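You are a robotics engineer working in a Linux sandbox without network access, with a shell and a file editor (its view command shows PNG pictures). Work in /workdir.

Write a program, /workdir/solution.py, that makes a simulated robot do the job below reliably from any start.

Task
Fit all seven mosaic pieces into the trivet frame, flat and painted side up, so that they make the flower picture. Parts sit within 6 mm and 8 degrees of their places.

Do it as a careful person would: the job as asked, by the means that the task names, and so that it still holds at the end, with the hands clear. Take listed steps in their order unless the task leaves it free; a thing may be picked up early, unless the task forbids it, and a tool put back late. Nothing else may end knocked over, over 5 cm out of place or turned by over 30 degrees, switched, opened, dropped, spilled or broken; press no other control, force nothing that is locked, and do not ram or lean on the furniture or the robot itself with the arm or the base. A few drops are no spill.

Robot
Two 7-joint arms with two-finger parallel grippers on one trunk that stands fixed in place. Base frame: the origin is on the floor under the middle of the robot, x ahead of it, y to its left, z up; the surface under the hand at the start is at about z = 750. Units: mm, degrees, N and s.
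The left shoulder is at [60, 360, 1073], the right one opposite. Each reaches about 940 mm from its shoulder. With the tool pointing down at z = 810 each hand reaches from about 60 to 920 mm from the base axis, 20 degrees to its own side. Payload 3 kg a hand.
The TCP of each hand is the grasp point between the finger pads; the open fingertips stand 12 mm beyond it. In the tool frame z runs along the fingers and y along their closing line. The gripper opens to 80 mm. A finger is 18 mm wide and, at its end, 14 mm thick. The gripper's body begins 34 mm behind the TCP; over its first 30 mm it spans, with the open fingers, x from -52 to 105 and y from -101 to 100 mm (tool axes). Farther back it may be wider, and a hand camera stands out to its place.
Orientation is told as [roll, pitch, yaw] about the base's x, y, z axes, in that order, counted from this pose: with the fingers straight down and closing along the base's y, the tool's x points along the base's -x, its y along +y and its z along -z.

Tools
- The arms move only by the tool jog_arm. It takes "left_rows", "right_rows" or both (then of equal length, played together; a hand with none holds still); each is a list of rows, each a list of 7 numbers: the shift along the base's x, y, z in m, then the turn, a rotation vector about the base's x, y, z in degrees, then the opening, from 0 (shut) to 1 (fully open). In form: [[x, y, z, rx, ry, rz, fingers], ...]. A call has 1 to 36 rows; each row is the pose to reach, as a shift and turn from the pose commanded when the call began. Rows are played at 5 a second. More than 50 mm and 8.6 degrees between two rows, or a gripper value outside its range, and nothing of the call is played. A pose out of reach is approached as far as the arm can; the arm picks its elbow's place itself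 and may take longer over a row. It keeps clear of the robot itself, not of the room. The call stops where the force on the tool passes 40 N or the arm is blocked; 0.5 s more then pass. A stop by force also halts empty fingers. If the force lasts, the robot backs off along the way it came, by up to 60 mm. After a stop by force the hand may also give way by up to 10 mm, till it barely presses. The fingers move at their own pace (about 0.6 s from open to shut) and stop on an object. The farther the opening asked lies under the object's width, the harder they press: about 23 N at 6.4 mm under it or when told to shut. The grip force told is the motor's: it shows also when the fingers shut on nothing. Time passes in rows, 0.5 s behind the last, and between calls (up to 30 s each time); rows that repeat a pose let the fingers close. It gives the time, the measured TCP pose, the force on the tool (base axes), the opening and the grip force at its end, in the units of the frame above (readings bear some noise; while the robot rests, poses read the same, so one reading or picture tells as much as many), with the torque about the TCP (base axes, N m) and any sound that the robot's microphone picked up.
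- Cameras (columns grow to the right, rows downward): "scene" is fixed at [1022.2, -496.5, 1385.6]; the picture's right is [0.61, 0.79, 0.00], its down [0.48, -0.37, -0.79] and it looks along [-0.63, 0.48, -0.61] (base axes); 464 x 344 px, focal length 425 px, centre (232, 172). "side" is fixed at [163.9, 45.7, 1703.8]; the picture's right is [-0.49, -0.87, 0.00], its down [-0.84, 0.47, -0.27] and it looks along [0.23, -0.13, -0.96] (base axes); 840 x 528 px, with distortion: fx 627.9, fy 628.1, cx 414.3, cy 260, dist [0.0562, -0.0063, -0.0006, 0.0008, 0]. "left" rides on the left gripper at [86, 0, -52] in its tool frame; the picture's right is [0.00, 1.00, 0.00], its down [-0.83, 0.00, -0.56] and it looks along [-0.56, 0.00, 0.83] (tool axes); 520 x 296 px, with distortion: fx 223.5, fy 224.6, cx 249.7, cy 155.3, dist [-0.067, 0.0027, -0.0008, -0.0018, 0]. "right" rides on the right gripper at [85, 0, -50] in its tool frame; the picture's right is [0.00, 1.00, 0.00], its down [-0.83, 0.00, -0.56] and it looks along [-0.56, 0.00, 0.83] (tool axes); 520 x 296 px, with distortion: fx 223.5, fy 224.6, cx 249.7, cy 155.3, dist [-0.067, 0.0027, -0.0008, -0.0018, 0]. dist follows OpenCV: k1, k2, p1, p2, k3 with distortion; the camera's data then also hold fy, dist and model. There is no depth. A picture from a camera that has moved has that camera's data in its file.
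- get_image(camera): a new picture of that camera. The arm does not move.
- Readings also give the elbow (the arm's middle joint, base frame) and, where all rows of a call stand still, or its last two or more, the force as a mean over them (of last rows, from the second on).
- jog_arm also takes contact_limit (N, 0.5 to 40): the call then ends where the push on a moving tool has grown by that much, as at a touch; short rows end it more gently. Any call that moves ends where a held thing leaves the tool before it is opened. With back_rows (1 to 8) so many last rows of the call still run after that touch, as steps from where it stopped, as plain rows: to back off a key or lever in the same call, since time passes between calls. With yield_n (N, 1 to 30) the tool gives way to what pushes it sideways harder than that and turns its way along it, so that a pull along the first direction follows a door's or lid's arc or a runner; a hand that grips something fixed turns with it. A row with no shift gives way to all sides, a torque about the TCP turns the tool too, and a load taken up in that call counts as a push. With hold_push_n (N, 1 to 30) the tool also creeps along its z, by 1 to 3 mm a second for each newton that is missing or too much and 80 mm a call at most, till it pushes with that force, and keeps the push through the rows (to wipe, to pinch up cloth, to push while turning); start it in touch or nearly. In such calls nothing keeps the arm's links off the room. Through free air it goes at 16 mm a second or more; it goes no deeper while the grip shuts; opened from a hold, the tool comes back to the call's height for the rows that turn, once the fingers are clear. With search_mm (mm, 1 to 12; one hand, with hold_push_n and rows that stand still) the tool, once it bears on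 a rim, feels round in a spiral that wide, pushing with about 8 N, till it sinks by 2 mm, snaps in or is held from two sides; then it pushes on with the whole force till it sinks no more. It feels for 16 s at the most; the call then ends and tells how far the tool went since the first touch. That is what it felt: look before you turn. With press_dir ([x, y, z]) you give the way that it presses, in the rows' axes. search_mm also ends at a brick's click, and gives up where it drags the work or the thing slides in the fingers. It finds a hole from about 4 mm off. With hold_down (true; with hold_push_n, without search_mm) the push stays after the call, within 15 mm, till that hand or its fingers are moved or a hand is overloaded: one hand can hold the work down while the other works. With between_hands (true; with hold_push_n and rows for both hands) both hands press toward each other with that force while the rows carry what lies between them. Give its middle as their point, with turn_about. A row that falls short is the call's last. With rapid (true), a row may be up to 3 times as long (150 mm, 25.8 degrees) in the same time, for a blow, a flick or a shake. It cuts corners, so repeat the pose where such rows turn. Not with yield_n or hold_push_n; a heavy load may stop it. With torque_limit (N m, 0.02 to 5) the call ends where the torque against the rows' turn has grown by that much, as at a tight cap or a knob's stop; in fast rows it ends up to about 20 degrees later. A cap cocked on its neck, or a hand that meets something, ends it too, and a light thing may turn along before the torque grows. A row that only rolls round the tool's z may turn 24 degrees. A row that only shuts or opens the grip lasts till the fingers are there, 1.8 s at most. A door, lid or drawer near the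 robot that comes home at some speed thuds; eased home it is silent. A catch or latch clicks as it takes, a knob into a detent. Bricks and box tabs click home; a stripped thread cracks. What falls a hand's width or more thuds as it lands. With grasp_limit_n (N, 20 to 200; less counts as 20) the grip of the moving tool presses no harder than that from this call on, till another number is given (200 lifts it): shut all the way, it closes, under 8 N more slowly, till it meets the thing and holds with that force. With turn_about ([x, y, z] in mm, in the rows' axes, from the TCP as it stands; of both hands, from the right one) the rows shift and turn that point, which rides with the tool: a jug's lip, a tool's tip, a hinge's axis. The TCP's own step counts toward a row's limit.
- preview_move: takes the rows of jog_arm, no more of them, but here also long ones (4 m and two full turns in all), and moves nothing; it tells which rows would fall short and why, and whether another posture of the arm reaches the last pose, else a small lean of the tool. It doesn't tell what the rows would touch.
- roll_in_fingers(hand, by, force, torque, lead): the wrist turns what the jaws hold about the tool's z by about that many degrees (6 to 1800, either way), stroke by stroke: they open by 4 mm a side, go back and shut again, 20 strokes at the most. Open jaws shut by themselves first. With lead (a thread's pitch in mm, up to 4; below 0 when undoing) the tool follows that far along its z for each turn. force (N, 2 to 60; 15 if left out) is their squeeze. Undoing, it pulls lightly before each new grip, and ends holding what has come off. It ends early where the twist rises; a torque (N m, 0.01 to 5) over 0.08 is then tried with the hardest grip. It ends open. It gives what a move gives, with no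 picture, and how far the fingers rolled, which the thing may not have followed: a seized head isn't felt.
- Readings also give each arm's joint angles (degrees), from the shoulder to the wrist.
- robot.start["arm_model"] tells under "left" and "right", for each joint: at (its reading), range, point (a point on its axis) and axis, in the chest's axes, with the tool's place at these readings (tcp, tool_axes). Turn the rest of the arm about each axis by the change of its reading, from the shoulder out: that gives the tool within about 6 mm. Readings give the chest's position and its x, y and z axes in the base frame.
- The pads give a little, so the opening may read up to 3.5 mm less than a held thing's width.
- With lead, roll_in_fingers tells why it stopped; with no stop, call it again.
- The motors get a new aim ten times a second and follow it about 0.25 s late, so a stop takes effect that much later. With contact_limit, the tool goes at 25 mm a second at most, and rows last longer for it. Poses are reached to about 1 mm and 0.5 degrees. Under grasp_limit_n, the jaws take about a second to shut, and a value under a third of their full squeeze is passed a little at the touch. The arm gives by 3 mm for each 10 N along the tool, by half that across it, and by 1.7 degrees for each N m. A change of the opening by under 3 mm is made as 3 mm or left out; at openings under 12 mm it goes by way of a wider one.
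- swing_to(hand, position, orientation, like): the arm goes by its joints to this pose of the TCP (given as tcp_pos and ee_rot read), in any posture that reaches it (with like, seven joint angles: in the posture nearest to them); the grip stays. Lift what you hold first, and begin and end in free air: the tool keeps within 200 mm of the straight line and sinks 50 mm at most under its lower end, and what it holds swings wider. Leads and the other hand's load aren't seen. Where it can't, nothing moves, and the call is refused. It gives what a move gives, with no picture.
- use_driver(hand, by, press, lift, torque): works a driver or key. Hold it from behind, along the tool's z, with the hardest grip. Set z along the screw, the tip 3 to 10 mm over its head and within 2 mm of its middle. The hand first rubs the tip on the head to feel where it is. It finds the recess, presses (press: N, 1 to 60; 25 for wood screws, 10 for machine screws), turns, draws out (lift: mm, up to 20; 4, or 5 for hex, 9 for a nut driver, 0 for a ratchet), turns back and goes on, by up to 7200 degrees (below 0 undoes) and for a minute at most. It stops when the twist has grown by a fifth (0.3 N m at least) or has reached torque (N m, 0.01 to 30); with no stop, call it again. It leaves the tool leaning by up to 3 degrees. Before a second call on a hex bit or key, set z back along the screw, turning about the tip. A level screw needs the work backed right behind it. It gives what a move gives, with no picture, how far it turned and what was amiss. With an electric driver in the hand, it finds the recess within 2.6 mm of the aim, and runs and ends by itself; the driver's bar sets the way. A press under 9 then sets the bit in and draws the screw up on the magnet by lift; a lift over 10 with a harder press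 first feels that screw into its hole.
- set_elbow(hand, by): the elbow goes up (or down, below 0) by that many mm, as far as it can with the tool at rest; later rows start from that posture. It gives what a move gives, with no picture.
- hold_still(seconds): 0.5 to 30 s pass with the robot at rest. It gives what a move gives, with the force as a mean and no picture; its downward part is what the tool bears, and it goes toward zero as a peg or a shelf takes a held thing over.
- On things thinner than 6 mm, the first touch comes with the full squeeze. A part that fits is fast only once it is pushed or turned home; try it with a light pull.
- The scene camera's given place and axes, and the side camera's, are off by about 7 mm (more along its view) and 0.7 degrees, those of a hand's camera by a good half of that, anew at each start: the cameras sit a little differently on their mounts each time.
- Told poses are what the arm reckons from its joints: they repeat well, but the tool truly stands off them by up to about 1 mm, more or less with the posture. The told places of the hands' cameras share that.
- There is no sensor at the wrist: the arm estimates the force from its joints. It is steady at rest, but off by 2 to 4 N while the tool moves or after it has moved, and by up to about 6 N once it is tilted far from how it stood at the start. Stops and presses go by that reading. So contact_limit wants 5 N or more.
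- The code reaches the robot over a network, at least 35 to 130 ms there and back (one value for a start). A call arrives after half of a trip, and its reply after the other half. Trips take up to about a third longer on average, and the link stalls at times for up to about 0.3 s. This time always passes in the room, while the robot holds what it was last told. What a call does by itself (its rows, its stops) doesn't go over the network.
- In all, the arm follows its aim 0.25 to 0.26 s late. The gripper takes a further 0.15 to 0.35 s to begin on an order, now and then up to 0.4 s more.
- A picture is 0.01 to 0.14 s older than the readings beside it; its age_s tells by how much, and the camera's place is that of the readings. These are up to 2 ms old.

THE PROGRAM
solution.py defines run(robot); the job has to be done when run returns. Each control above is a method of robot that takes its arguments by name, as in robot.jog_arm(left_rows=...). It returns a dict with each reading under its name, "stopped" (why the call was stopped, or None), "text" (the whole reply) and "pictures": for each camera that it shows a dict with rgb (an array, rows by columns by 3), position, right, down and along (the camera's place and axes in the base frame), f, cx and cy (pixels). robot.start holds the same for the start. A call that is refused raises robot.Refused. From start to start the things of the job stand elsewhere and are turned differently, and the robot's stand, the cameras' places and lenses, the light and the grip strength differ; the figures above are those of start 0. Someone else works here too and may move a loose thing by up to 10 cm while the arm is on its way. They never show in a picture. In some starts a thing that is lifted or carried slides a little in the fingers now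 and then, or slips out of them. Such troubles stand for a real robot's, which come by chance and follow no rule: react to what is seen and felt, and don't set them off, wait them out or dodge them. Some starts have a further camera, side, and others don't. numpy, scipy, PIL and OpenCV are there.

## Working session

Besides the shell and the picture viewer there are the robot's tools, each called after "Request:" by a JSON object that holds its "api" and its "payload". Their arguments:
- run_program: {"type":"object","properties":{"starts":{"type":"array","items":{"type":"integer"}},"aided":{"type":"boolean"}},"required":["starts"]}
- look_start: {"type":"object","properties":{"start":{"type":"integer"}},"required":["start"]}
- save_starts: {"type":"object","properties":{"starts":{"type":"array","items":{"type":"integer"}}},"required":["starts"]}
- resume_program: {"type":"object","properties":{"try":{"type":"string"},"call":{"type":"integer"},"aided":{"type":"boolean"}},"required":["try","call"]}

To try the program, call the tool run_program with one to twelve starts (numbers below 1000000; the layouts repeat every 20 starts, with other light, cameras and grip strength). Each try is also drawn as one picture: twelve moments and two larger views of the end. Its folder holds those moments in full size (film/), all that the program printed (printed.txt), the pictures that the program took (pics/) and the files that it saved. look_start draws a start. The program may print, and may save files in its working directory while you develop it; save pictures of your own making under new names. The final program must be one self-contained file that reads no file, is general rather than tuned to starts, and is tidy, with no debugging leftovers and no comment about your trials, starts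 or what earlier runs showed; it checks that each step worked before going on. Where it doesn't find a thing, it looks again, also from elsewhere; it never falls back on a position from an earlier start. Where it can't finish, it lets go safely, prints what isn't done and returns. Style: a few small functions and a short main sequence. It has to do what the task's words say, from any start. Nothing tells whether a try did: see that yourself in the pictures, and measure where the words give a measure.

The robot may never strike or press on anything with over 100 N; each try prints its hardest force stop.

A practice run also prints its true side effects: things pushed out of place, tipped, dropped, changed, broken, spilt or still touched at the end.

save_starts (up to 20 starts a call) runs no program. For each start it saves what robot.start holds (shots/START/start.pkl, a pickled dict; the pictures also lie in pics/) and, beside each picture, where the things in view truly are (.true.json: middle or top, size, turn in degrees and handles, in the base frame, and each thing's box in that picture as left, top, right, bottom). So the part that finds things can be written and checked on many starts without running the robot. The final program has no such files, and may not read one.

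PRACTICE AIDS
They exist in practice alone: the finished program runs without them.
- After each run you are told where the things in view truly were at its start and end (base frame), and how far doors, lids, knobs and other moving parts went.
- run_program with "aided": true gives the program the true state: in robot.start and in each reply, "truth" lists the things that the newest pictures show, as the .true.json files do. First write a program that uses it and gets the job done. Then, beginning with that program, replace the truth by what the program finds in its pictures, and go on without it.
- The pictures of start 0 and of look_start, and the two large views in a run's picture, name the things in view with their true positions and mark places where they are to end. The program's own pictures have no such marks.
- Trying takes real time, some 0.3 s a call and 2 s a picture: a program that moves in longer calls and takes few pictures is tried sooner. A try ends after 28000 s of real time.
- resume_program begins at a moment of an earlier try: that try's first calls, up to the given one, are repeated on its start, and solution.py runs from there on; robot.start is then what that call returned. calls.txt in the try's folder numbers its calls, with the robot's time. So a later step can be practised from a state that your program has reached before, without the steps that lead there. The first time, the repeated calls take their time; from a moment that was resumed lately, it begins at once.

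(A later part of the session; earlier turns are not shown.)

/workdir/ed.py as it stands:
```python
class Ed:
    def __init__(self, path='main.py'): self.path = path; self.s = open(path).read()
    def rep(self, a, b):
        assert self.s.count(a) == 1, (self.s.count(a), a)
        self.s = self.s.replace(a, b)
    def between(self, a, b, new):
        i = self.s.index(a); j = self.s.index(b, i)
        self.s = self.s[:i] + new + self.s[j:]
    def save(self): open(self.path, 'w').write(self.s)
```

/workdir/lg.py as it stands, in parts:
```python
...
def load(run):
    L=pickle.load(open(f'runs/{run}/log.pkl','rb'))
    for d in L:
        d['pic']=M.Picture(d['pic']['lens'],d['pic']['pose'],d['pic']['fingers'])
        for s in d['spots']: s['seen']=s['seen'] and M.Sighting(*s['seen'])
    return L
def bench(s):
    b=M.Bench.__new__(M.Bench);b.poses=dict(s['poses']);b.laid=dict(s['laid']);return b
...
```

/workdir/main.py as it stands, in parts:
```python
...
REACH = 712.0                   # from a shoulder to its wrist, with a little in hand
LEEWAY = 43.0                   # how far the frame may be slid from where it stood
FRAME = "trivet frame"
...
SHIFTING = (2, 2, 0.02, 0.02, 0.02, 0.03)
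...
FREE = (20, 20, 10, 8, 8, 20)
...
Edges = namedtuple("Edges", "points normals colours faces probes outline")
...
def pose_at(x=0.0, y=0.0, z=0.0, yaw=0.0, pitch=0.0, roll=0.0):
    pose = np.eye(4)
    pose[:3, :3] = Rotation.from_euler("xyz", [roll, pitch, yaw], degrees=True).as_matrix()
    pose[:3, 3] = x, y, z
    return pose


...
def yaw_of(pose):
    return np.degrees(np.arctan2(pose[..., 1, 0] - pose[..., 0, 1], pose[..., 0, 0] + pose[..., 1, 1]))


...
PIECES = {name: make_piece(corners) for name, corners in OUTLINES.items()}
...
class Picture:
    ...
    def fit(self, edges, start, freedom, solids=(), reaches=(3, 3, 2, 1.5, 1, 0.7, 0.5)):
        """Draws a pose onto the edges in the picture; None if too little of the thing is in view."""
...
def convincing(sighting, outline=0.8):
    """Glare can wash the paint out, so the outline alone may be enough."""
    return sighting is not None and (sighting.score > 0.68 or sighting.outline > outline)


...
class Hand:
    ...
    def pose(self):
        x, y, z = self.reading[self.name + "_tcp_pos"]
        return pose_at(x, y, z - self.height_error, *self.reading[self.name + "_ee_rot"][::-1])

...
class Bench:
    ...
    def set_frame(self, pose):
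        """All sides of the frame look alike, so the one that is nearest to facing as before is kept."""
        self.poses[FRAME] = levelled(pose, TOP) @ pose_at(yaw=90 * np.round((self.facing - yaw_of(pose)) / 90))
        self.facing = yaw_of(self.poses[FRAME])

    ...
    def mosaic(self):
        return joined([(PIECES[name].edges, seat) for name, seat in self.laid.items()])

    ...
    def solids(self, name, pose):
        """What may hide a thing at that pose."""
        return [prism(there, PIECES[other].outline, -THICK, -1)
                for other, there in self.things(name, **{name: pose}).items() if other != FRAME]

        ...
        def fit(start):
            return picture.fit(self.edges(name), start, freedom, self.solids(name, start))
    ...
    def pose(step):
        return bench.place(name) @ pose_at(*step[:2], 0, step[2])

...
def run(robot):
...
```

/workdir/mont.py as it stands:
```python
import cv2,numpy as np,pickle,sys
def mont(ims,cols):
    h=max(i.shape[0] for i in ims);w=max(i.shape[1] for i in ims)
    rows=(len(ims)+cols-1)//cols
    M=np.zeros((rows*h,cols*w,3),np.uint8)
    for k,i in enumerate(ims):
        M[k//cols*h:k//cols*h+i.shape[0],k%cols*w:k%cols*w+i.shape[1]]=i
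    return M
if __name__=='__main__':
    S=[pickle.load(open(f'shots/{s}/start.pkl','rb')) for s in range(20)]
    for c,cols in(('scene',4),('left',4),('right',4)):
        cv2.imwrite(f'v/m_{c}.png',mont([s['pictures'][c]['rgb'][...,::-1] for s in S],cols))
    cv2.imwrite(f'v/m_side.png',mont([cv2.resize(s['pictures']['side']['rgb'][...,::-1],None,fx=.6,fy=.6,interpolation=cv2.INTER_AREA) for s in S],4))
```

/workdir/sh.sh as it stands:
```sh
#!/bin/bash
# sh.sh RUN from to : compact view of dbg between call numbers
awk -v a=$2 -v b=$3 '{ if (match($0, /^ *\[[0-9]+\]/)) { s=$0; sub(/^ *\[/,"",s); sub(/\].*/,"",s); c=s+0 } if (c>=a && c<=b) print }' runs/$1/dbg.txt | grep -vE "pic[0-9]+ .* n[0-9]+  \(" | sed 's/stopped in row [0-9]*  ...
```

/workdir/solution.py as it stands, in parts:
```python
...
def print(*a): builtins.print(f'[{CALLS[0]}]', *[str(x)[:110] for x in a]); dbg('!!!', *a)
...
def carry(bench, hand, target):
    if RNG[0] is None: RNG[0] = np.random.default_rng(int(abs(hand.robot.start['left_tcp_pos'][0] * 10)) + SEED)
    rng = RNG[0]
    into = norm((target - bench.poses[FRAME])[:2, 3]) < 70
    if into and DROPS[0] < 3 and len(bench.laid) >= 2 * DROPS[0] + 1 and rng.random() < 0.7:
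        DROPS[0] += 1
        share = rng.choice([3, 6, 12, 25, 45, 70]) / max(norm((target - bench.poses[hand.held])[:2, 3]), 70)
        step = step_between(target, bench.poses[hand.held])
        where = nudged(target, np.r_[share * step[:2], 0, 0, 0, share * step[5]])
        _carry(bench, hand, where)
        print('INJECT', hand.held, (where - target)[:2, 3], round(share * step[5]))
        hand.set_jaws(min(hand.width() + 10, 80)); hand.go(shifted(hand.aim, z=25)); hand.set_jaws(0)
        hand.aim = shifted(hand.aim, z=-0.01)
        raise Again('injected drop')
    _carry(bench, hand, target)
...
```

```bash
cd /workdir && ./sh.sh 020_start12 246 303 | grep -vE "entry|follow|enclose|^    (trivet|two|three|side|leaves|top|stem|flower)" | grep -vE "pic[0-9]+ (two|three|side|leaves|top|stem).* (1.00|0.9[0-9])/" | cut -c1-160; echo ======; ./sh.sh 020_start17 149 200 | grep -vE "entry|follow|enclose|^    (trivet|two|three|side|leaves|top|stem|flower)" | grep -vE "pic[0-9]+ (two|three|side|top|stem).* (1.00|0.9[0-9])/" | cut -c1-160
```

```text
[259] SURVEY 
[259] EXAMINE flower centre
    pic64 flower centre 0.85/0.84 n263 [ -0.2   4.2 -36.2 -17.9  -0.8   0.5] (601.5,-57.3,779.0 yaw -78.8 tilt 18.0)
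    pic65 flower centre 0.87/0.82 n268 [ -0.4   4.  -35.9 -17.9   0.7   0.3] (601.2,-57.5,779.3 yaw -79.0 tilt 18.0)
    pic66 flower centre 0.45/0.83 n139 [ -0.8   4.3 -34.9 -18.2  -1.5   0.2] (600.8,-57.2,780.3 yaw -79.1 tilt 18.3)
    pic67 flower centre 0.31/0.86 n97 [ -0.4   3.8 -34.1 -18.   -1.3   0. ] (601.2,-57.7,781.1 yaw -79.3 tilt 18.1)
    -> (601.5,-57.3,779.0 yaw -78.8 tilt 18.0) NOT SEATED [  0.3  -7.    9.  -17.9  -1.5  -3.9]
    pic68 trivet frame  0.97/0.92 n1836 [ 0.9  1.  -0.2  0.2  0.1 -0. ] (603.3,-46.9,761.8 yaw -74.9 tilt 0.2)
    LAID stem[-0.3  1.4 -0.7] top p[ 0.1  0.3 -0.2] leave[-0.7 -0.4 -0.4] side [0.4 0.1 0. ] three[ 0.4 -0.7 -0.1] two d[-0.2  0.5 -0.2] strays ['flower centre'
[269] t=477.0 GRASP flower centre left cost 29.6 w 52.8 grip (4.1,-0.2,8.0 yaw -17.9 tilt 0.0) to place
    pic69 flower centre 0.88/0.74 n271 [ 0.7  0.6  0.6 -0.7  0.1 -0. ] (602.2,-56.7,779.6 yaw -78.8 tilt 18.7)
    pic70 flower centre 0.90/0.82 n277 [ 0.9  0.4  0.3 -1.1 -0.1 -0.2] (602.4,-56.9,779.3 yaw -79.0 tilt 19.1)
    [276] ease [ 0.2 -0.1  0.5 -0.2  0.  -0.3] F [0.0, 0.1, 1.5] w 60.5
    width 51.8 35.7 yaw -97
    pic71 flower centre 0.87/0.69 n255 [ 0.5 -0.   0.9  0.4 -0.   0.3] (602.8,-49.7,790.9 yaw -74.3 tilt 0.4)
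    [282] ease [ 0.9  0.1  0.3 -0.2  0.2 -0.2] F [-1.1, 0.7, -0.1] w 51.8
    [283] ease [-0.3  0.4  0.  -0.1  0.1 -0. ] F [-1.6, 0.1, -0.1] w 51.8
    [284] ease [ 0.2 -0.3 -0.2 -0.1  0.1 -0. ] F [-2.5, 0.4, 1.0] w 51.8
[286] EXAMINE flower centre
    pic72 flower centre 0.94/0.92 n289 [-0.2  0.1 -4.9 -0.1  0.3 -0.1] (603.9,-49.5,770.1 yaw -75.0 tilt 0.5)
    -> (603.9,-49.5,770.1 yaw -75.0 tilt 0.5) seated [ 0.4 -0.4  0.1 -0.2  0.4 -0.3]
    [289] stop: None [ -0.   26.   -2.9 -26.9   0.1  -0.1] [-2.1, 0.4, 0.2] w 79.7
!!! The left hand didn't get there: it fell short.
[298] SURVEY 
[298] EXAMINE flower centre
    pic77 flower centre 0.89/0.88 n274 [ 3.1 -3.7  7.9 -0.1  0.7  0. ] (603.3,-49.8,769.9 yaw -75.1 tilt 0.8)
    -> (603.3,-49.8,769.9 yaw -75.1 tilt 0.8) seated [ 2.1  0.3 -0.1 -0.1  0.7 -0.2]
    pic78 trivet frame  0.97/0.94 n1893 [ 1.3  0.8  0.1 -0.2 -0.5 -0.1] (603.6,-46.8,762.1 yaw -74.9 tilt 0.5)
    pic78 flower centre 0.87/0.81 n268 [ 0.2  0.  -0.1  0.   0.1 -0. ] (603.4,-49.7,769.9 yaw -75.1 tilt 0.1)
    LAID flowe[ 0.7  0.8 -0.2] stem[-0.3  1.3 -0.9] top p[ 0.   0.4 -0.1] leave[-0.7 -0.5 -0.2] side [ 0.5  0.1 -0.1] three[ 0.3 -0.7 -0.2] two d[-0.3  0.5 -0.1
!!! The mosaic is complete.
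!!! real 660 cpu 84 pictures 79
======
[161] SURVEY 
[161] EXAMINE leaves
    pic42 leaves        1.00/1.00 n296 [ 2.1 -0.3 -4.7 -0.7 -1.3 -0.6] (602.1,154.9,771.9 yaw -90.7 tilt 4.1)
    -> (602.1,154.9,771.9 yaw -90.7 tilt 4.1) NOT SEATED [-5.8 -9.6  1.9  0.8  4.  -6.8]
    pic43 trivet frame  0.99/0.97 n1028 [-1.3  1.6 -0.1  0.1 -0.1 -0.9] (632.6,120.4,761.9 yaw -84.9 tilt 0.1)
    LAID side [ 0.5  0.4 -0.4] three[-0.7 -0.6 -0.3] two d[-0.3  0.5 -1.2] strays ['leaves']
[165] t=302.9 GRASP leaves left cost 7.5 w 45.6 grip (2.2,0.6,6.5 yaw -73.8 tilt 0.0) to place
    pic44 leaves        0.99/0.98 n293 [-0.3 -1.5 -0.1 -0.4 -0.   0.7] (601.9,153.4,771.9 yaw -90.1 tilt 4.0)
    [171] ease [ 0.5 -0.4  0.1 -0.1 -0.2 -0.1] F [0.3, 3.4, 1.6] w 53.6
    width 45.0 21.1 yaw -164
    pic45 leaves        0.97/0.92 n234 [ 0.2 -0.5  0.4 -0.3  0.1  0.4] (607.3,166.7,791.2 yaw -84.7 tilt 0.3)
    [177] ease [-0.2 -0.1 -0.1  0.1 -0.2 -0.1] F [-0.5, 0.1, 0.6] w 44.9
    [178] ease [ 0.1 -0.1 -0.   0.1 -0.2 -0.1] F [-0.8, 1.5, 0.3] w 44.9
    [179] ease [ 0.3 -0.  -0.1  0.1 -0.2  0.4] F [-0.5, 0.9, 1.8] w 44.9
    [180] ease [ 0.2 -0.7 -0.6 -0.1  0.3  0.3] F [1.2, -0.9, -0.1] w 44.9
    [181] ease [ 0.3 -0.2  0.9  0.1  0.1  0.3] F [0.7, -0.4, 2.5] w 44.9
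[183] EXAMINE leaves
    pic46 leaves        0.99/0.99 n294 [ 0.   0.5 -0.2  0.1 -0.  -0.2] (606.2,166.3,770.0 yaw -84.3 tilt 0.2)
    -> (606.2,166.3,770.0 yaw -84.3 tilt 0.2) seated [-1.5  1.8  0.   0.2  0.1  0.1]
    pic47 trivet frame  0.99/0.98 n1025 [-0.3  1.5 -0.5  0.   0.1  0.6] (632.9,120.1,761.5 yaw -83.8 tilt 0.1)
    pic47 leaves        1.00/1.00 n296 [ 0.2  0.3 -0.   0.  -0.   0. ] (606.3,166.6,770.0 yaw -84.3 tilt 0.0)
    LAID leave[-0.6 -0.4 -0.5] side [ 0.6  0.4 -0.2] three[-0.5 -0.5 -0.2] two d[ 0.2  0.4 -1.2] strays []
[187] t=335.1 GRASP top petals left cost 8.2 w 41.7 grip (-0.2,-1.8,6.5 yaw -7.1 tilt 0.0) to place
    [189] stop: None [  7.5   3.5   4.9  -0.1  -1.2 -15.9] [0.6, 0.1, -1.4] w 49.9
!!! The left hand didn't get there: it fell short.
[198] SURVEY 
    pic52 trivet frame  0.98/0.96 n1313 [-1.1  2.  -0.   0.  -0.1 -0.9] (631.7,121.4,762.0 yaw -84.7 tilt 0.1)
    pic52 leaves        0.99/0.98 n293 [-0.1  0.1 -0.4 -0.  -0.   0.1] (605.9,168.2,769.6 yaw -85.1 tilt 0.0)
    LAID leave[-0.7 -0.5 -0.3] side [ 0.8  0.4 -0.3] three[-0.3 -0.6 -0.3] two d[ 0.1  0.5 -1.3] strays []
[200] t=365.7 GRASP top petals left cost 20.3 w 41.7 grip (-0.2,-1.8,6.5 yaw -7.1 tilt 0.0) to place
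    pic53 top petals    0.87/0.98 n266 [-0.7  0.9 -0.2  0.2  0.2 -0.1] (488.5,102.2,761.8 yaw 81.6 tilt 0.3)
```

```bash
cd /workdir && ./sh.sh 020_start10 200 332 | grep -vE "^    (trivet|two|three|side|leaves|top|stem|flower)" | cut -c1-150
```

```text
[202] t=356.9 GRASP leaves left cost 30.1 w 40.9 grip (-0.0,16.7,6.5 yaw 106.2 tilt 0.0) to place
    pic51 leaves        0.98/0.97 n291 [-1.2  0.6 -0.6 -0.2 -0.3  1.5] (678.9,-10.7,771.8 yaw -68.8 tilt 4.5)
    [206] ease [-0.2  0.2 -0.1 -0.1 -0.1  0.1] F [0.1, 1.1, 0.4] w 48.9
    width 40.0 29.4 yaw 37
    pic52 leaves        0.91/0.81 n252 [-0.1  0.7  0.4 -0.  -0.1  0. ] (689.2,26.4,790.8 yaw -72.6 tilt 0.1)
    follow [0. 0. 0.]
    entry [ 0.8 -0.4 -0.1] gap 0.6 2.5
    entry [ 2.   1.1 -0.1] gap 2.1 0.8
    [212] ease [ 0.1 -0.2  0.4  0.1  0.1 -0.1] F [0.0, 1.4, -0.5] w 40.0
    [213] ease [-0.5 -0.  -0.1  0.1  0.1 -0.1] F [-1.1, 1.6, 0.4] w 40.0
    [214] ease [ 0.4  0.3  0.1  0.1  0.1 -0.1] F [-0.2, 1.5, 1.1] w 40.0
    [215] ease [ 0.2  0.1 -0.1  0.1  0.1 -0.2] F [0.9, -0.6, -0.7] w 40.0
    [216] ease [ 0.3  0.1  0.9  0.   0.1 -0.2] F [0.1, 0.7, 1.8] w 40.0
[218] EXAMINE leaves
    pic53 leaves        1.00/1.00 n296 [ 2.6 -3.4 -0.5 -0.6 -0.6  0.3] (690.6,24.1,769.7 yaw -72.8 tilt 0.8)
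    -> (690.6,24.1,769.7 yaw -72.8 tilt 0.8) seated [ 0.9 -2.1 -0.3 -0.6 -0.5  0.1]
    pic54 trivet frame  0.85/0.80 n814 [-0.4  0.2 -0.5 -0.5 -0.4  0.4] (723.6,-13.4,761.5 yaw -72.6 tilt 0.6)
    pic55 trivet frame  0.80/0.79 n744 [-0.3 -0.1 -0.6 -0.2  0.3  0.4] (723.7,-13.7,761.4 yaw -72.6 tilt 0.4)
    pic56 trivet frame  0.77/0.76 n807 [-0.4  0.2 -0.5 -0.4  0.1  0.3] (723.6,-13.4,761.5 yaw -72.6 tilt 0.4)
    pic57 trivet frame  0.79/0.78 n823 [-0.2 -0.6 -0.2 -0.4 -0.1 -1.3] (723.8,-14.2,761.8 yaw -74.2 tilt 0.5)
    pic57 leaves        0.99/0.98 n293 [-1.2 -0.4  0.1  0.  -0.   0.3] (689.4,23.7,770.1 yaw -72.5 tilt 0.0)
    pic57 side petals   0.97/0.93 n343 [-0.2  0.1  0.4 -0.  -0.1 -0. ] (762.7,-51.4,770.4 yaw -71.4 tilt 0.1)
    pic57 three dots    0.99/0.97 n345 [-0.   0.1 -0.   0.1 -0.  -0.1] (697.8,-65.5,770.0 yaw -72.9 tilt 0.1)
    pic57 two dots      1.00/0.99 n340 [-0.2 -1.6  0.3  0.1 -0.1  3.5] (747.4,37.4,770.3 yaw -69.4 tilt 0.2)
    enclose [0. 0.] frame err [0.6 0.6 1.4]
    LAID side [-0.4 -0.   1.1] three[ 0.2 -0.8 -0.3] strays ['two dots', 'leaves']
[231] t=402.2 GRASP two dots left cost 16.3 w 63.3 grip (-2.6,2.2,6.5 yaw 50.0 tilt 0.0) to (677.8,105.8,762.0 yaw -90.0 tilt 0.0)
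    pic58 two dots      1.00/1.00 n341 [ 1.1 -0.7 -0.5 -0.6  0.  -0.3] (748.6,36.7,769.9 yaw -69.7 tilt 0.5)
    [236] ease [ 0.3 -0.1 -0.   0.1 -0.2 -0.2] F [0.8, 1.2, 0.9] w 71.0
    width 62.4 28.9 yaw -20
    pic59 two dots      0.93/0.81 n300 [ 0.6  0.5  0.2 -0.1  0.1  0. ] (678.1,106.7,790.3 yaw -90.1 tilt 0.4)
    [241] ease [ 0.7 -0.4  1.  -0.1  0.3 -0.1] F [1.0, -0.1, 3.2] w 62.4
    pic60 two dots      0.99/0.99 n339 [ 0.7  1.8  0.1 -0.4  0.2 -0.1] (679.3,107.1,762.1 yaw -90.2 tilt 0.7)
[244] EXAMINE leaves
    pic61 leaves        0.97/0.94 n287 [ 0.7  0.3 -0.7 -0.8  1.2 -0.6] (690.1,24.0,769.4 yaw -73.1 tilt 1.4)
    -> (690.1,24.0,769.4 yaw -73.1 tilt 1.4) seated [ 1.  -2.3 -0.6 -0.8  1.2 -0.6]
    pic62 trivet frame  0.99/0.96 n691 [ 0.2  0.2 -0.   0.1 -0.2 -0.1] (723.8,-13.2,762.0 yaw -72.7 tilt 0.2)
    pic62 leaves        1.00/1.00 n296 [-0.7  0.1 -0.1  0.  -0.   0.6] (689.3,24.1,769.9 yaw -72.5 tilt 0.0)
    pic62 side petals   0.98/0.94 n344 [-0.2 -0.   0.3  0.  -0.1  0.1] (762.6,-51.3,770.3 yaw -71.5 tilt 0.1)
    pic62 three dots    0.99/0.99 n347 [-0.   0.  -0.1  0.1 -0.   0.2] (697.8,-65.2,769.9 yaw -72.8 tilt 0.1)
    enclose [0. 0.] frame err [-0.2 -0.2  1.3]
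    LAID side [-0.5 -0.2  1.2] three[ 0.2 -0.8 -0.1] strays ['leaves']
[248] t=430.5 GRASP leaves right cost 15.4 w 43.9 grip (4.6,0.0,6.5 yaw 90.0 tilt 0.0) to (757.8,-134.2,762.0 yaw -60.0 tilt 0.0)
    pic63 leaves        0.99/0.98 n293 [ 2.  -0.7  1.1  0.5  0.5 -1.7] (691.4,23.4,771.0 yaw -74.2 tilt 0.7)
    [253] ease [ 0.2  0.1 -0.   0.1  0.2  0.3] F [0.4, -0.2, 1.2] w 52.0
    width 42.9 28.3 yaw 16
    pic64 leaves        0.98/0.96 n262 [-0.   0.6 -0.2  0.  -0.5 -0. ] (758.0,-133.6,789.7 yaw -60.2 tilt 0.7)
    [258] stop: touch [-0.   0.1  1.9 -0.1 -0.2 -0.2] [1.5, -0.3, 0.5] w 42.9
    [258] ease [-0.   0.1  1.9 -0.1 -0.2 -0.2] F [1.5, -0.3, 0.5] w 42.9
    pic65 leaves        1.00/1.00 n296 [-0.1 -0.2 -0.3  0.5  0.7  0. ] (757.8,-134.4,762.6 yaw -60.2 tilt 0.6)
    pic66 trivet frame  0.97/0.94 n683 [ 1.1 -0.4  0.2 -0.  -0.  -1.6] (724.8,-13.6,762.2 yaw -74.3 tilt 0.0)
    pic66 side petals   0.96/0.91 n339 [ 0.1 -0.  -0.1 -0.  -0.   0.1] (762.7,-52.8,769.9 yaw -73.0 tilt 0.0)
    pic66 three dots    0.99/0.99 n347 [-0.1 -0.  -0.1  0.   0.  -0. ] (697.4,-64.9,769.9 yaw -74.5 tilt 0.0)
    enclose [0. 0.] frame err [ 0.8 -0.6 -0.3]
    LAID side [-0.4 -0.1  1.3] three[ 0.2 -0.9 -0.2] strays []
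[263] t=456.5 GRASP trivet frame left cost 0.0 w 12.5 grip (-72.8,0.0,9.3 yaw 90.0 tilt 0.0) to place
    [267] ease [ 0.1 -0.   0.3 -0.2 -0.1  0.2] F [-0.5, 0.9, 0.6] w 20.8
    width 12.7 29.2 yaw 16
    pic67 trivet frame  0.99/0.97 n692 [-1.   0.1 -0.3  0.1 -0.1  1.6] (720.4,-16.8,761.8 yaw -72.7 tilt 0.2)
    pic67 side petals   0.98/0.95 n345 [-0.3  0.   0.3 -0.  -0.1 -0.1] (759.1,-54.9,770.3 yaw -71.5 tilt 0.1)
    pic67 three dots    0.99/0.97 n345 [ 0.   0.  -0.2  0.1 -0.  -0. ] (694.4,-68.8,769.8 yaw -72.9 tilt 0.1)
    enclose [0. 0.] frame err [0.4 0.2 1.3]
    LAID side [-0.5 -0.3  1.2] three[ 0.2 -0.9 -0.2] strays []
[273] t=475.2 GRASP two dots left cost 1.9 w 63.3 grip (-2.6,2.2,6.5 yaw 50.0 tilt 0.0) to place
    pic68 two dots      1.00/1.00 n341 [ 0.3 -0.4 -0.1 -0.  -0.1  0.1] (679.6,106.7,762.0 yaw -90.1 tilt 0.6)
    [277] ease [ 0.5  0.4  0.4  0.3 -0.2 -0.1] F [0.2, 0.5, 0.6] w 71.0
    width 62.4 28.6 yaw -40
    pic69 two dots      0.90/0.89 n293 [ 0.7  1.1  0.1  0.1 -0.4  0.2] (744.9,36.2,790.2 yaw -72.5 tilt 0.4)
    follow [ 2.3 -3.9 -0. ]
    entry [ 1. -1.  0.] gap 2.0 33.0
    entry [ 2.2 -2.2 -0. ] gap 3.2 32.1
    [283] ease [ 0.3  0.2  0.  -0.1 -0.   0.1] F [0.4, -0.4, 0.2] w 62.4
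    [284] ease [ 0.  -0.1 -0.3 -0.1 -0.   0.1] F [1.6, 0.0, -0.5] w 62.4
    [285] ease [ 0.   0.2  0.2 -0.1 -0.   0.1] F [1.4, 0.4, 0.3] w 62.4
    [286] ease [-0.3 -0.5 -0.1 -0.1  0.1 -0. ] F [-1.3, -0.4, -1.6] w 62.4
    [287] ease [-0.4 -0.5  1.  -0.2  0.   0.1] F [-1.2, 0.5, 0.2] w 62.4
[289] EXAMINE two dots
    pic70 two dots      1.00/1.00 n341 [-0.8 -0.4 -0.2 -0.3  0.3 -0.1] (746.4,32.4,770.1 yaw -72.7 tilt 0.7)
    -> (746.4,32.4,770.1 yaw -72.7 tilt 0.7) seated [-0.1  1.1  0.1 -0.5  0.4 -0. ]
    pic71 trivet frame  0.98/0.95 n688 [-2.   3.8  0.1  0.1 -0.2 -0.1] (720.7,-16.9,762.1 yaw -72.8 tilt 0.2)
    pic71 two dots      1.00/1.00 n341 [-1.   0.6  0.4  0.1 -0.1  0.3] (745.4,33.0,770.4 yaw -72.4 tilt 0.1)
    pic71 side petals   0.97/0.92 n341 [-0.1  0.   0.3 -0.  -0.1  0. ] (759.2,-55.0,770.3 yaw -71.5 tilt 0.1)
    pic71 three dots    0.99/0.97 n345 [-0.  -0.  -0.1  0.  -0.   0. ] (694.6,-68.8,769.9 yaw -72.9 tilt 0.1)
    enclose [0. 0.] frame err [0.7 0.1 1.2]
    LAID side [-0.5 -0.4  1.3] three[ 0.2 -0.9 -0.2] strays ['two dots']
[293] t=502.7 GRASP two dots left cost 2.4 w 63.3 grip (-2.6,2.2,6.5 yaw 50.0 tilt 0.0) to place
    pic72 two dots      0.99/0.99 n339 [ 1.3 -0.4 -0.4 -0.7  0.2 -0.2] (746.7,32.6,769.9 yaw -72.7 tilt 0.6)
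    [297] ease [ 0.2 -0.7  0.3  0.3 -0.3  0. ] F [-0.2, 0.8, 1.7] w 71.0
    width 62.4 28.8 yaw -23
    pic73 two dots      0.88/0.85 n284 [ 0.4  0.9  0.5  0.1 -0.6  0. ] (745.4,36.1,790.8 yaw -72.6 tilt 0.4)
    follow [ 2.  -2.5 -0. ]
    entry [ 1. -1. -0.] gap 2.0 33.0
    entry [ 2.2 -2.2 -0. ] gap 3.2 32.1
    [303] ease [-0.  -0.3  0.2 -0.2  0.   0. ] F [-0.7, 0.2, 0.5] w 62.4
    [304] ease [ 0.1 -0.   0.2 -0.2  0.   0. ] F [-0.4, 0.4, -0.2] w 62.4
    [305] ease [ 0.1 -0.  -0.3 -0.2  0.   0. ] F [-0.9, -0.1, -0.3] w 62.4
    [306] ease [-0.3  0.3 -0.1 -0.2  0.   0. ] F [-0.9, 0.1, -0.5] w 62.4
    [307] stop: touch [-0.4 -0.   0.8 -0.2  0.   0. ] [0.8, 0.8, -0.4] w 62.4
    [307] ease [-0.4 -0.   0.8 -0.2  0.   0. ] F [0.8, 0.8, -0.4] w 62.4
[309] EXAMINE two dots
    pic74 two dots      1.00/1.00 n341 [-1.4 -4.   0.  -0.4  0.5 -0.2] (745.8,30.5,770.1 yaw -73.0 tilt 0.8)
    -> (745.8,30.5,770.1 yaw -73.0 tilt 0.8) seated [-0.8 -2.1  0.1 -0.6  0.5 -0.2]
    pic75 trivet frame  0.98/0.95 n688 [-0.9  2.2  0.4 -0.1  0.1 -0.1] (721.7,-17.1,762.4 yaw -72.9 tilt 0.1)
    pic75 two dots      1.00/1.00 n341 [-0.7  0.3 -0.1  0.   0.1  0.3] (745.1,30.9,769.9 yaw -72.7 tilt 0.1)
    pic75 side petals   0.98/0.95 n345 [ 0.1 -0.1  0.1 -0.   0.   0.1] (760.3,-55.4,770.1 yaw -71.5 tilt 0.0)
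    pic75 three dots    0.99/0.97 n345 [-0.  -0.   0.4 -0.   0.1  0.1] (695.5,-69.1,770.4 yaw -72.9 tilt 0.1)
    enclose [0. 0.] frame err [ 0.7 -0.1  1.1]
    LAID side [-0.4 -0.3  1.4] three[ 0.2 -0.9 -0. ] strays ['two dots']
[313] t=530.7 GRASP two dots left cost 2.6 w 63.3 grip (-2.6,2.2,6.5 yaw 50.0 tilt 0.0) to place
    pic76 two dots      0.99/0.99 n339 [ 0.6 -0.   0.5 -0.6  0.  -0.3] (745.8,30.8,770.4 yaw -73.0 tilt 0.6)
    [317] ease [-0.1  0.  -0.   0.1 -0.1 -0.2] F [0.9, 0.3, -0.2] w 71.0
    width 62.4 29.1 yaw -23
    pic77 two dots      0.91/0.90 n295 [ 0.9  0.7 -0.1  0.  -0.3  0.4] (746.7,35.6,789.7 yaw -72.7 tilt 0.0)
    follow [ 1.6 -2.3 -0. ]
    entry [ 1. -1. -0.] gap 2.0 33.1
    entry [ 2.2 -2.2  0. ] gap 3.2 32.2
    [323] ease [ 0.2  0.1 -0.   0.   0.   0.2] F [-0.9, -0.4, 0.2] w 62.4
    [324] ease [ 0.2  0.3 -0.3  0.   0.   0.2] F [-0.4, 0.1, -0.2] w 62.4
    [325] ease [ 0.2  0.3  0.1  0.   0.  -0.3] F [-0.2, 0.4, 0.1] w 62.4
    [326] ease [-0.3 -0.2 -0.3  0.   0.  -0.3] F [-0.5, 0.3, 0.3] w 62.4
    [327] ease [-0.2 -0.2  1.  -0.1 -0.   0.2] F [-0.8, 0.8, 1.0] w 62.4
[329] EXAMINE two dots
    pic78 two dots      1.00/1.00 n341 [-0.8 -0.5 -0.3 -0.3  0.3 -0.1] (747.3,33.7,770.0 yaw -72.7 tilt 0.5)
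    -> (747.3,33.7,770.0 yaw -72.7 tilt 0.5) seated [ 0.   1.3 -0.  -0.5  0.3  0.1]
    pic79 trivet frame  0.98/0.96 n689 [-1.7  3.4 -0.1 -0.   0.1 -0. ] (721.6,-16.1,761.9 yaw -72.9 tilt 0.1)
    pic79 two dots      1.00/1.00 n341 [-0.9  1.2 -0.5 -0.1  0.1  0.1] (746.4,34.9,769.5 yaw -72.7 tilt 0.1)
    pic79 side petals   0.97/0.93 n343 [-0.   0.  -0.1 -0.   0.  -0. ] (760.1,-54.4,769.9 yaw -71.6 tilt 0.0)
    pic79 three dots    0.99/0.99 n347 [ 0.1  0.1  0.2 -0.   0.  -0. ] (695.4,-68.0,770.2 yaw -73.0 tilt 0.0)
    enclose [0. 0.] frame err [0.6 0.9 1.1]
    LAID two d[1.1 0.5 0.3] side [-0.4 -0.3  1.3] three[ 0.2 -0.9 -0.1] strays []
```

```bash
cd /workdir && cat > t_follow.py <<'EOF'
import lg,glob,numpy as np,main as M,pickle,sys
from numpy.linalg import inv,norm
from multiprocessing import Pool
def variants(d,s):
    b=lg.bench(s);F=b.poses[M.FRAME];pic=d['pic'];name=s['name'];b.poses[name]=s['seen'].pose
    out={'none':F}
    if not b.laid: return out
    sol=b.solids(M.FRAME,F);e=b.mosaic()
    def go(e,free,n=150):
        if len(e.points)<60: return None
        r=pic.fit(e,F,free,sol)
        return r.pose if M.convincing(r) and len(r.points)>n else None
    out['all']=go(e,M.SHIFTING)
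    for R in (50,65,80):
        near=norm(e.points[:,:2]-M.PIECES[name].home[:2,3],axis=1)<R
        out[f'r{R}']=go(M.Edges(*(c[near] for c in e)),M.SHIFTING,120)
    out['allz']=go(e,(2,2,2,.02,.02,.03))
    out['allfree']=go(e,(2,2,2,.5,.5,.5))
    return out
def work(run):
    rows=[]
    for k,d in enumerate(lg.load(run[5:])):
        if not d['truth'] or len(d['spots'])!=1: continue
        s=d['spots'][0]
        if s['name']==M.FRAME or not s['seen'] or M.FRAME not in s['poses'] or s['args']: continue
        if abs(s['seen'].pose[2,3]-790.5)>2.5 or norm((s['seen'].pose-s['poses'][M.FRAME]@M.PIECES[s['name']].home)[:2,3])>10: continue
        tf=[t for t in d['truth'] if t['name']==M.FRAME]; tp=[t for t in d['truth'] if 'mosaic' in t['name'] and t['centre'][2]>778]
        if not tf or not tp: continue
        TF=M.pose_at(*tf[0]['centre'][:2],762,tf[0]['yaw']); TF=TF@M.pose_at(yaw=90*np.round((M.yaw_of(s['poses'][M.FRAME])-tf[0]['yaw'])/90))
        perr=s['seen'].pose[:2,3]-tp[0]['centre'][:2]
        h=M.PIECES[s['name']].home
        rows.append((run[5:],k,s['name'],d['hand'],{v:None if F is None else ((F@h)[:2,3]-(TF@h)[:2,3]-perr) for v,F in variants(d,s).items()},tf[0]['centre']))
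    return rows
if __name__=='__main__':
    rows=sum(Pool(8).map(work,sorted(glob.glob('runs/018_*')+glob.glob('runs/020_*'))),[])
    pickle.dump(rows,open('v/follow.pkl','wb'))
    print(len(rows),rows[0][-1])
    for v in ('none','all','r50','r65','r80','allz','allfree'):
        print(v,end=': ')
        for n in M.PIECES:
            e=np.array([norm(r[4][v] if r[4].get(v) is not None else r[4]['none']) for r in rows if r[2]==n]); used=np.mean([r[4].get(v) is not None for r in rows if r[2]==n])
            print(f'{n[:5]} {np.sqrt((e**2).mean()):.1f}/{e.max():.1f} ({used:.1f})',end=' | ')
        print()
EOF
python t_follow.py
```

```text
146 [592.0, 1.0, 756.0]
none: two d 2.8/3.9 (1.0) | three 3.8/6.4 (1.0) | side  5.6/6.4 (1.0) | leave 8.5/11.9 (1.0) | top p 4.6/6.3 (1.0) | stem 7.1/9.6 (1.0) | flowe 2.4/4.6 (1.0) | 
all: two d 3.2/6.4 (0.1) | three 4.0/6.5 (0.7) | side  5.7/6.8 (0.9) | leave 8.5/11.9 (0.8) | top p 4.9/6.4 (0.8) | stem 7.4/8.7 (0.9) | flowe 2.1/4.6 (0.9) | 
r50: two d 2.8/3.9 (0.0) | three 3.8/6.4 (0.0) | side  5.6/6.4 (0.0) | leave 8.5/11.9 (0.0) | top p 4.6/6.3 (0.0) | stem 7.2/9.6 (0.2) | flowe 2.2/4.6 (0.7) | 
r65: two d 2.8/3.9 (0.0) | three 3.8/6.4 (0.0) | side  5.6/6.5 (0.2) | leave 8.6/11.9 (0.4) | top p 4.9/6.6 (0.9) | stem 7.4/9.6 (0.7) | flowe 2.1/4.6 (0.8) | 
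r80: two d 2.8/3.9 (0.0) | three 3.8/6.4 (0.0) | side  5.7/6.5 (0.5) | leave 8.6/11.9 (0.4) | top p 4.9/6.5 (0.9) | stem 7.4/9.6 (0.7) | flowe 2.1/4.6 (0.8) | 
allz: two d 2.8/3.9 (0.1) | three 4.0/6.4 (0.7) | side  5.6/6.6 (0.9) | leave 8.5/11.9 (0.9) | top p 4.9/6.4 (0.9) | stem 7.4/8.7 (0.9) | flowe 1.9/2.9 (0.9) | 
allfree: two d 2.8/3.9 (0.1) | three 4.1/6.4 (0.7) | side  5.7/6.6 (1.0) | leave 8.4/9.4 (1.0) | top p 4.9/6.4 (1.0) | stem 7.4/8.6 (1.0) | flowe 1.9/2.9 (1.0) | 
```

```bash
cd /workdir && python - <<'EOF'
s=open('t_follow.py').read()
s=s.replace("perr=s['seen'].pose[:2,3]-tp[0]['centre'][:2]","o=M.PIECES[s['name']].outline; perr=(s['seen'].pose@M.pose_at(*(o.min(0)+o.max(0))/2))[:2,3]-tp[0]['centre'][:2]")
open('t_follow.py','w').write(s)
EOF
python t_follow.py
```

```text
146 [592.0, 1.0, 756.0]
none: two d 1.4/2.3 (1.0) | three 1.5/2.9 (1.0) | side  1.0/1.7 (1.0) | leave 1.7/4.2 (1.0) | top p 1.2/2.2 (1.0) | stem 1.5/2.9 (1.0) | flowe 1.2/3.1 (1.0) | 
all: two d 1.7/4.0 (0.1) | three 1.5/3.0 (0.7) | side  1.0/1.9 (0.9) | leave 1.9/4.2 (0.8) | top p 0.9/2.2 (0.8) | stem 1.0/2.0 (0.9) | flowe 0.9/3.1 (0.9) | 
r50: two d 1.4/2.3 (0.0) | three 1.5/2.9 (0.0) | side  1.0/1.7 (0.0) | leave 1.7/4.2 (0.0) | top p 1.2/2.2 (0.0) | stem 1.5/2.9 (0.2) | flowe 0.9/3.1 (0.7) | 
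r65: two d 1.4/2.3 (0.0) | three 1.5/2.9 (0.0) | side  1.0/1.4 (0.2) | leave 1.6/4.2 (0.4) | top p 0.8/2.0 (0.9) | stem 1.4/2.5 (0.7) | flowe 0.9/3.1 (0.8) | 
r80: two d 1.4/2.3 (0.0) | three 1.5/2.9 (0.0) | side  1.0/1.4 (0.5) | leave 1.6/4.2 (0.4) | top p 0.8/2.0 (0.9) | stem 1.4/2.5 (0.7) | flowe 0.9/3.1 (0.8) | 
allz: two d 1.4/2.3 (0.1) | three 1.3/2.9 (0.7) | side  0.8/1.4 (0.9) | leave 1.6/4.2 (0.9) | top p 0.8/1.8 (0.9) | stem 1.0/2.0 (0.9) | flowe 0.6/1.2 (0.9) | 
allfree: two d 1.3/2.3 (0.1) | three 1.2/2.9 (0.7) | side  0.9/1.4 (1.0) | leave 1.2/2.0 (1.0) | top p 0.8/1.9 (1.0) | stem 1.0/2.0 (1.0) | flowe 0.6/1.2 (1.0) | 
```

```bash
cd /workdir && python - <<'EOF'
s=open('t_follow.py').read()
i=s.index("    out['all']"); j=s.index("    return out\ndef work")
s=s[:i]+"""    out['free']=go(e,M.FREE); out['level']=go(e,M.LEVEL); out['a']=go(e,(2,2,2,.5,.5,.5)); out['b']=go(e,(1,1,1,.3,.3,.3)); out['c']=go(e,(.5,.5,.5,.2,.2,.2)); out['d']=go(e,(.2,.2,.2,.1,.1,.1))
"""+s[j:]
s=s.replace("('none','all','r50','r65','r80','allz','allfree')","('none','free','level','a','b','c','d')")
open('t_follow.py','w').write(s)
EOF
python t_follow.py
```

```text
146 [592.0, 1.0, 756.0]
none: two d 1.4/2.3 (1.0) | three 1.5/2.9 (1.0) | side  1.0/1.7 (1.0) | leave 1.7/4.2 (1.0) | top p 1.2/2.2 (1.0) | stem 1.5/2.9 (1.0) | flowe 1.2/3.1 (1.0) | 
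free: two d 1.3/2.3 (0.1) | three 1.3/2.9 (0.6) | side  0.9/1.4 (1.0) | leave 1.2/2.0 (1.0) | top p 0.8/1.9 (1.0) | stem 1.0/2.0 (1.0) | flowe 0.6/1.2 (1.0) | 
level: two d 1.3/2.3 (0.1) | three 1.3/2.9 (0.7) | side  0.9/1.4 (1.0) | leave 1.2/2.0 (1.0) | top p 0.8/1.9 (1.0) | stem 1.0/2.0 (1.0) | flowe 0.6/1.2 (1.0) | 
a: two d 1.3/2.3 (0.1) | three 1.2/2.9 (0.7) | side  0.9/1.4 (1.0) | leave 1.2/2.0 (1.0) | top p 0.8/1.9 (1.0) | stem 1.0/2.0 (1.0) | flowe 0.6/1.2 (1.0) | 
b: two d 1.3/2.3 (0.1) | three 1.2/2.9 (0.7) | side  0.9/1.4 (1.0) | leave 1.2/2.0 (1.0) | top p 0.8/1.9 (1.0) | stem 1.0/2.0 (1.0) | flowe 0.6/1.2 (1.0) | 
c: two d 1.3/2.3 (0.1) | three 1.2/2.9 (0.7) | side  0.8/1.4 (1.0) | leave 1.2/1.9 (1.0) | top p 0.8/1.9 (1.0) | stem 1.0/2.0 (1.0) | flowe 0.6/1.2 (1.0) | 
d: two d 1.3/2.3 (0.1) | three 1.3/2.9 (0.7) | side  0.8/1.4 (1.0) | leave 1.2/2.3 (1.0) | top p 0.8/1.9 (1.0) | stem 1.0/2.0 (1.0) | flowe 0.6/1.2 (1.0) | 
```

```bash
cd /workdir && cat > e22.py <<'EOF'
from ed import Ed
e = Ed()
e.rep('SHIFTING = (2, 2, 0.02, 0.02, 0.02, 0.03)\n', '')
e.rep('bench.poses[FRAME], SHIFTING, bench', 'bench.poses[FRAME], FREE, bench')
e.rep('''        bench.origin = bench.poses[FRAME][:2, 3]
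        bench.zone''', '''        bench.zone''')
e.rep('''    bench.set_frame(whole.pose)
''', '''    bench.set_frame(whole.pose)
    if bench.origin is None:
        bench.origin = whole.pose[:2, 3]
''')
e.save()
EOF
python e22.py; cat t_plan.py; nproc
```

```text
from t_vis import *
import types
np.set_printoptions(suppress=True,precision=1,linewidth=220)
def mock(s):
    st=pickle.load(open(f'shots/{s}/start.pkl','rb'));b=Bench(types.SimpleNamespace(start=st));b.poses=truth(s);b.set_frame(b.poses[FRAME])
    b.origin=b.poses[FRAME][:2,3]
    b.zone=hull([footprint(n,p) for n,p in b.poses.items()]);return b
def show(b,n,p):
    g=PARTS[n].grips;G=g.poses[p.grip]
    return f"{n[:5]}:{'LR'[p.arm]} c{p.cost:.0f} p{tilt_of(G):.0f}"+(f" ->{p.target[:2,3].round()}" if p.target is not None else f" d{b.drops(n)[p.grip]:.1f}")
if __name__=='__main__':
  for s in range(20):
    t=time.time();b=mock(s);out=[]
    for k in range(20):
        if not b.loose():break
        tg,sw=plan_frame(b)
        if not np.allclose(tg,b.poses[FRAME]):
            for n in in_the_way(b,sw):
                p=plan_aside(b,n,0,[sw]);out.append('ASIDE '+show(b,n,p));b.poses[n]=p.target
            p=cheapest(b.taking(FRAME)+b.efforts(FRAME,tg));out.append(f'DRAG {(tg-b.poses[FRAME])[:2,3]} c{p.cost:.0f}');b.poses[FRAME]=tg
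        if k==0:
            back=pose_at(86-.563*175,0,.826*175-52)
            out.append(' '.join(''.join('2' if h.effort(pose_at(*b.poses[FRAME][:3,3],y*h.side,28)@back)<np.inf else '1' if h.effort(pose_at(*b.poses[FRAME][:3,3],y*h.side,20)@back)<np.inf else '.' for y in (45,0,-45,-90,-135)) for h in b.hands))
        n=b.loose()[0];p=plan_piece(b,n);out.append(show(b,n,p))
        if p.cost==np.inf: break
        if p.target is not None: b.poses[n]=p.target
        else:
            if s==0: e=entry(b,n);print(n,step_between(PIECES[n].home,inv(b.poses[FRAME])@e),b.gaps(n,e).min())
            b.note(n,snug(b,n));assert n in b.laid
    print(s,round(time.time()-t),' | '.join(out))
2
```

```bash
cd /workdir && sed -i '/if s==0: e=entry/d' t_plan.py && (timeout 500 python t_plan.py | cut -c1-260 > v/plan43.txt &) ; sed 's/LEEWAY = 43.0/LEEWAY = 40.0/' main.py > v/main.py && cp t_plan.py t_vis.py v/ && sed -i "s#shots/#/workdir/shots/#g" v/t_plan.py v/t_vis.py && cd v && PYTHONPATH=/workdir/v:/workdir timeout 500 python t_plan.py | cut -c1-260 > plan40.txt; sleep 5; grep DRAG plan43.txt; echo; grep DRAG plan40.txt; grep -c . plan43.txt plan40.txt; grep inf plan4*.txt; rm main.py t_plan.py t_vis.py
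```

```text
plan43.txt:0
plan40.txt:0Traceback (most recent call last):
  File "/workdir/v/t_plan.py", line 1, in <module>
    from t_vis import *
  File "/workdir/v/t_vis.py", line 3, in <module>
    from main import *
  File "/workdir/v/main.py", line 10, in <module>
    import cv2
ModuleNotFoundError: No module named 'cv2'
```

```bash
cd /workdir && sleep 200; cat v/plan43.txt | grep -E "DRAG|inf"; echo $PYTHONPATH; sed -i 's/^if __name__==.__main__.:/if __name__=="__main__":\n  import main,sys\n  if sys.argv[1:]: main.LEEWAY=float(sys.argv[1])/; s/for s in range(20):/for s in (list(map(int,sys.argv[2:])) or range(20)):/' t_plan.py; tail -22 t_plan.py | head -8
```

```text
5 5 DRAG [-5.4  9.3] c0 | 1..12 ....2 | two d:R c19 p0 ->[683. -58.] | two d:L c3 p0 d0.0 | three:L c1 p0 d0.0 | side :L c3 p0 d0.0 | leave:L c2 p0 d0.0 | top p:L c11 p0 d0.0 | stem:R c6 p0 d0.0 | flowe:L c28 p0 d5.2
7 5 ASIDE flowe:L c18 p0 ->[668. -71.] | DRAG [-37.2  21.5] c0 | 1..12 ....2 | two d:R c43 p0 ->[ 748. -111.] | two d:L c28 p15 d0.0 | three:L c0 p0 d0.0 | side :L c6 p0 d0.0 | leave:R c26 p15 d0.0 | top p:L c8 p0 d0.0 | stem:R c8 p0 d0.0 | flowe:L c28 p0 d5.2
9 3 DRAG [-41.5 -11.1] c0 | ..... ....2 | two d:R c14 p0 d0.0 | three:R c2 p0 d0.0 | side :R c7 p0 d0.0 | leave:R c1 p0 d0.0 | top p:R c53 p15 d5.2 | stem:R c5 p0 d0.0 | flowe:R c29 p0 d5.2
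10 3 DRAG [-32.2   0. ] c0 | 2...2 2..12 | two d:L c2 p0 d0.0 | three:L c0 p0 d0.0 | side :R c5 p0 d0.0 | leave:R c0 p0 d0.0 | top p:L c8 p0 d0.0 | stem:R c2 p0 d0.0 | flowe:L c28 p0 d5.2
14 4 DRAG [-15.2 -15.2] c0 | 1...2 2..12 | two d:R c10 p0 d0.0 | three:L c1 p0 d0.0 | side :L c16 p0 ->[639. 119.] | side :R c1 p0 d0.0 | leave:R c0 p0 d0.0 | top p:R c7 p0 d0.0 | stem:R c18 p0 ->[ 759. -201.] | stem:R c2 p0 d0.0 | flowe:R c28 p0 d5.2
15 5 ASIDE top p:R c19 p0 ->[ 776. -128.] | DRAG [-41.5  11.1] c0 | 1..12 ..... | two d:L c9 p0 d0.0 | three:L c0 p0 d0.0 | side :L c4 p0 d0.0 | leave:R c30 p15 d0.0 | top p:R c23 p0 ->[696. -48.] | top p:L c8 p0 d0.0 | stem:R c11 p0 d0.0 | flowe:R c46 p0 ->[6
    return f"{n[:5]}:{'LR'[p.arm]} c{p.cost:.0f} p{tilt_of(G):.0f}"+(f" ->{p.target[:2,3].round()}" if p.target is not None else f" d{b.drops(n)[p.grip]:.1f}")
if __name__=="__main__":
  import main,sys
  if sys.argv[1:]: main.LEEWAY=float(sys.argv[1])
  for s in (list(map(int,sys.argv[2:])) or range(20)):
    t=time.time();b=mock(s);out=[]
    for k in range(20):
        if not b.loose():break
```

```bash
cd /workdir && sed -i 's/len(bench.laid) >= 2 \* DROPS\[0\] + 1 and rng.random() < 0.7/len(bench.laid) >= 4 + DROPS[0] and rng.random() < 0.85/; s/\[3, 6, 12, 25, 45, 70\]/[4, 6, 9, 12, 18, 25, 35, 50]/' inject.txt && cat main.py debug.txt inject.txt > solution.py && python -c "import solution"
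```

```text
(no output)
```

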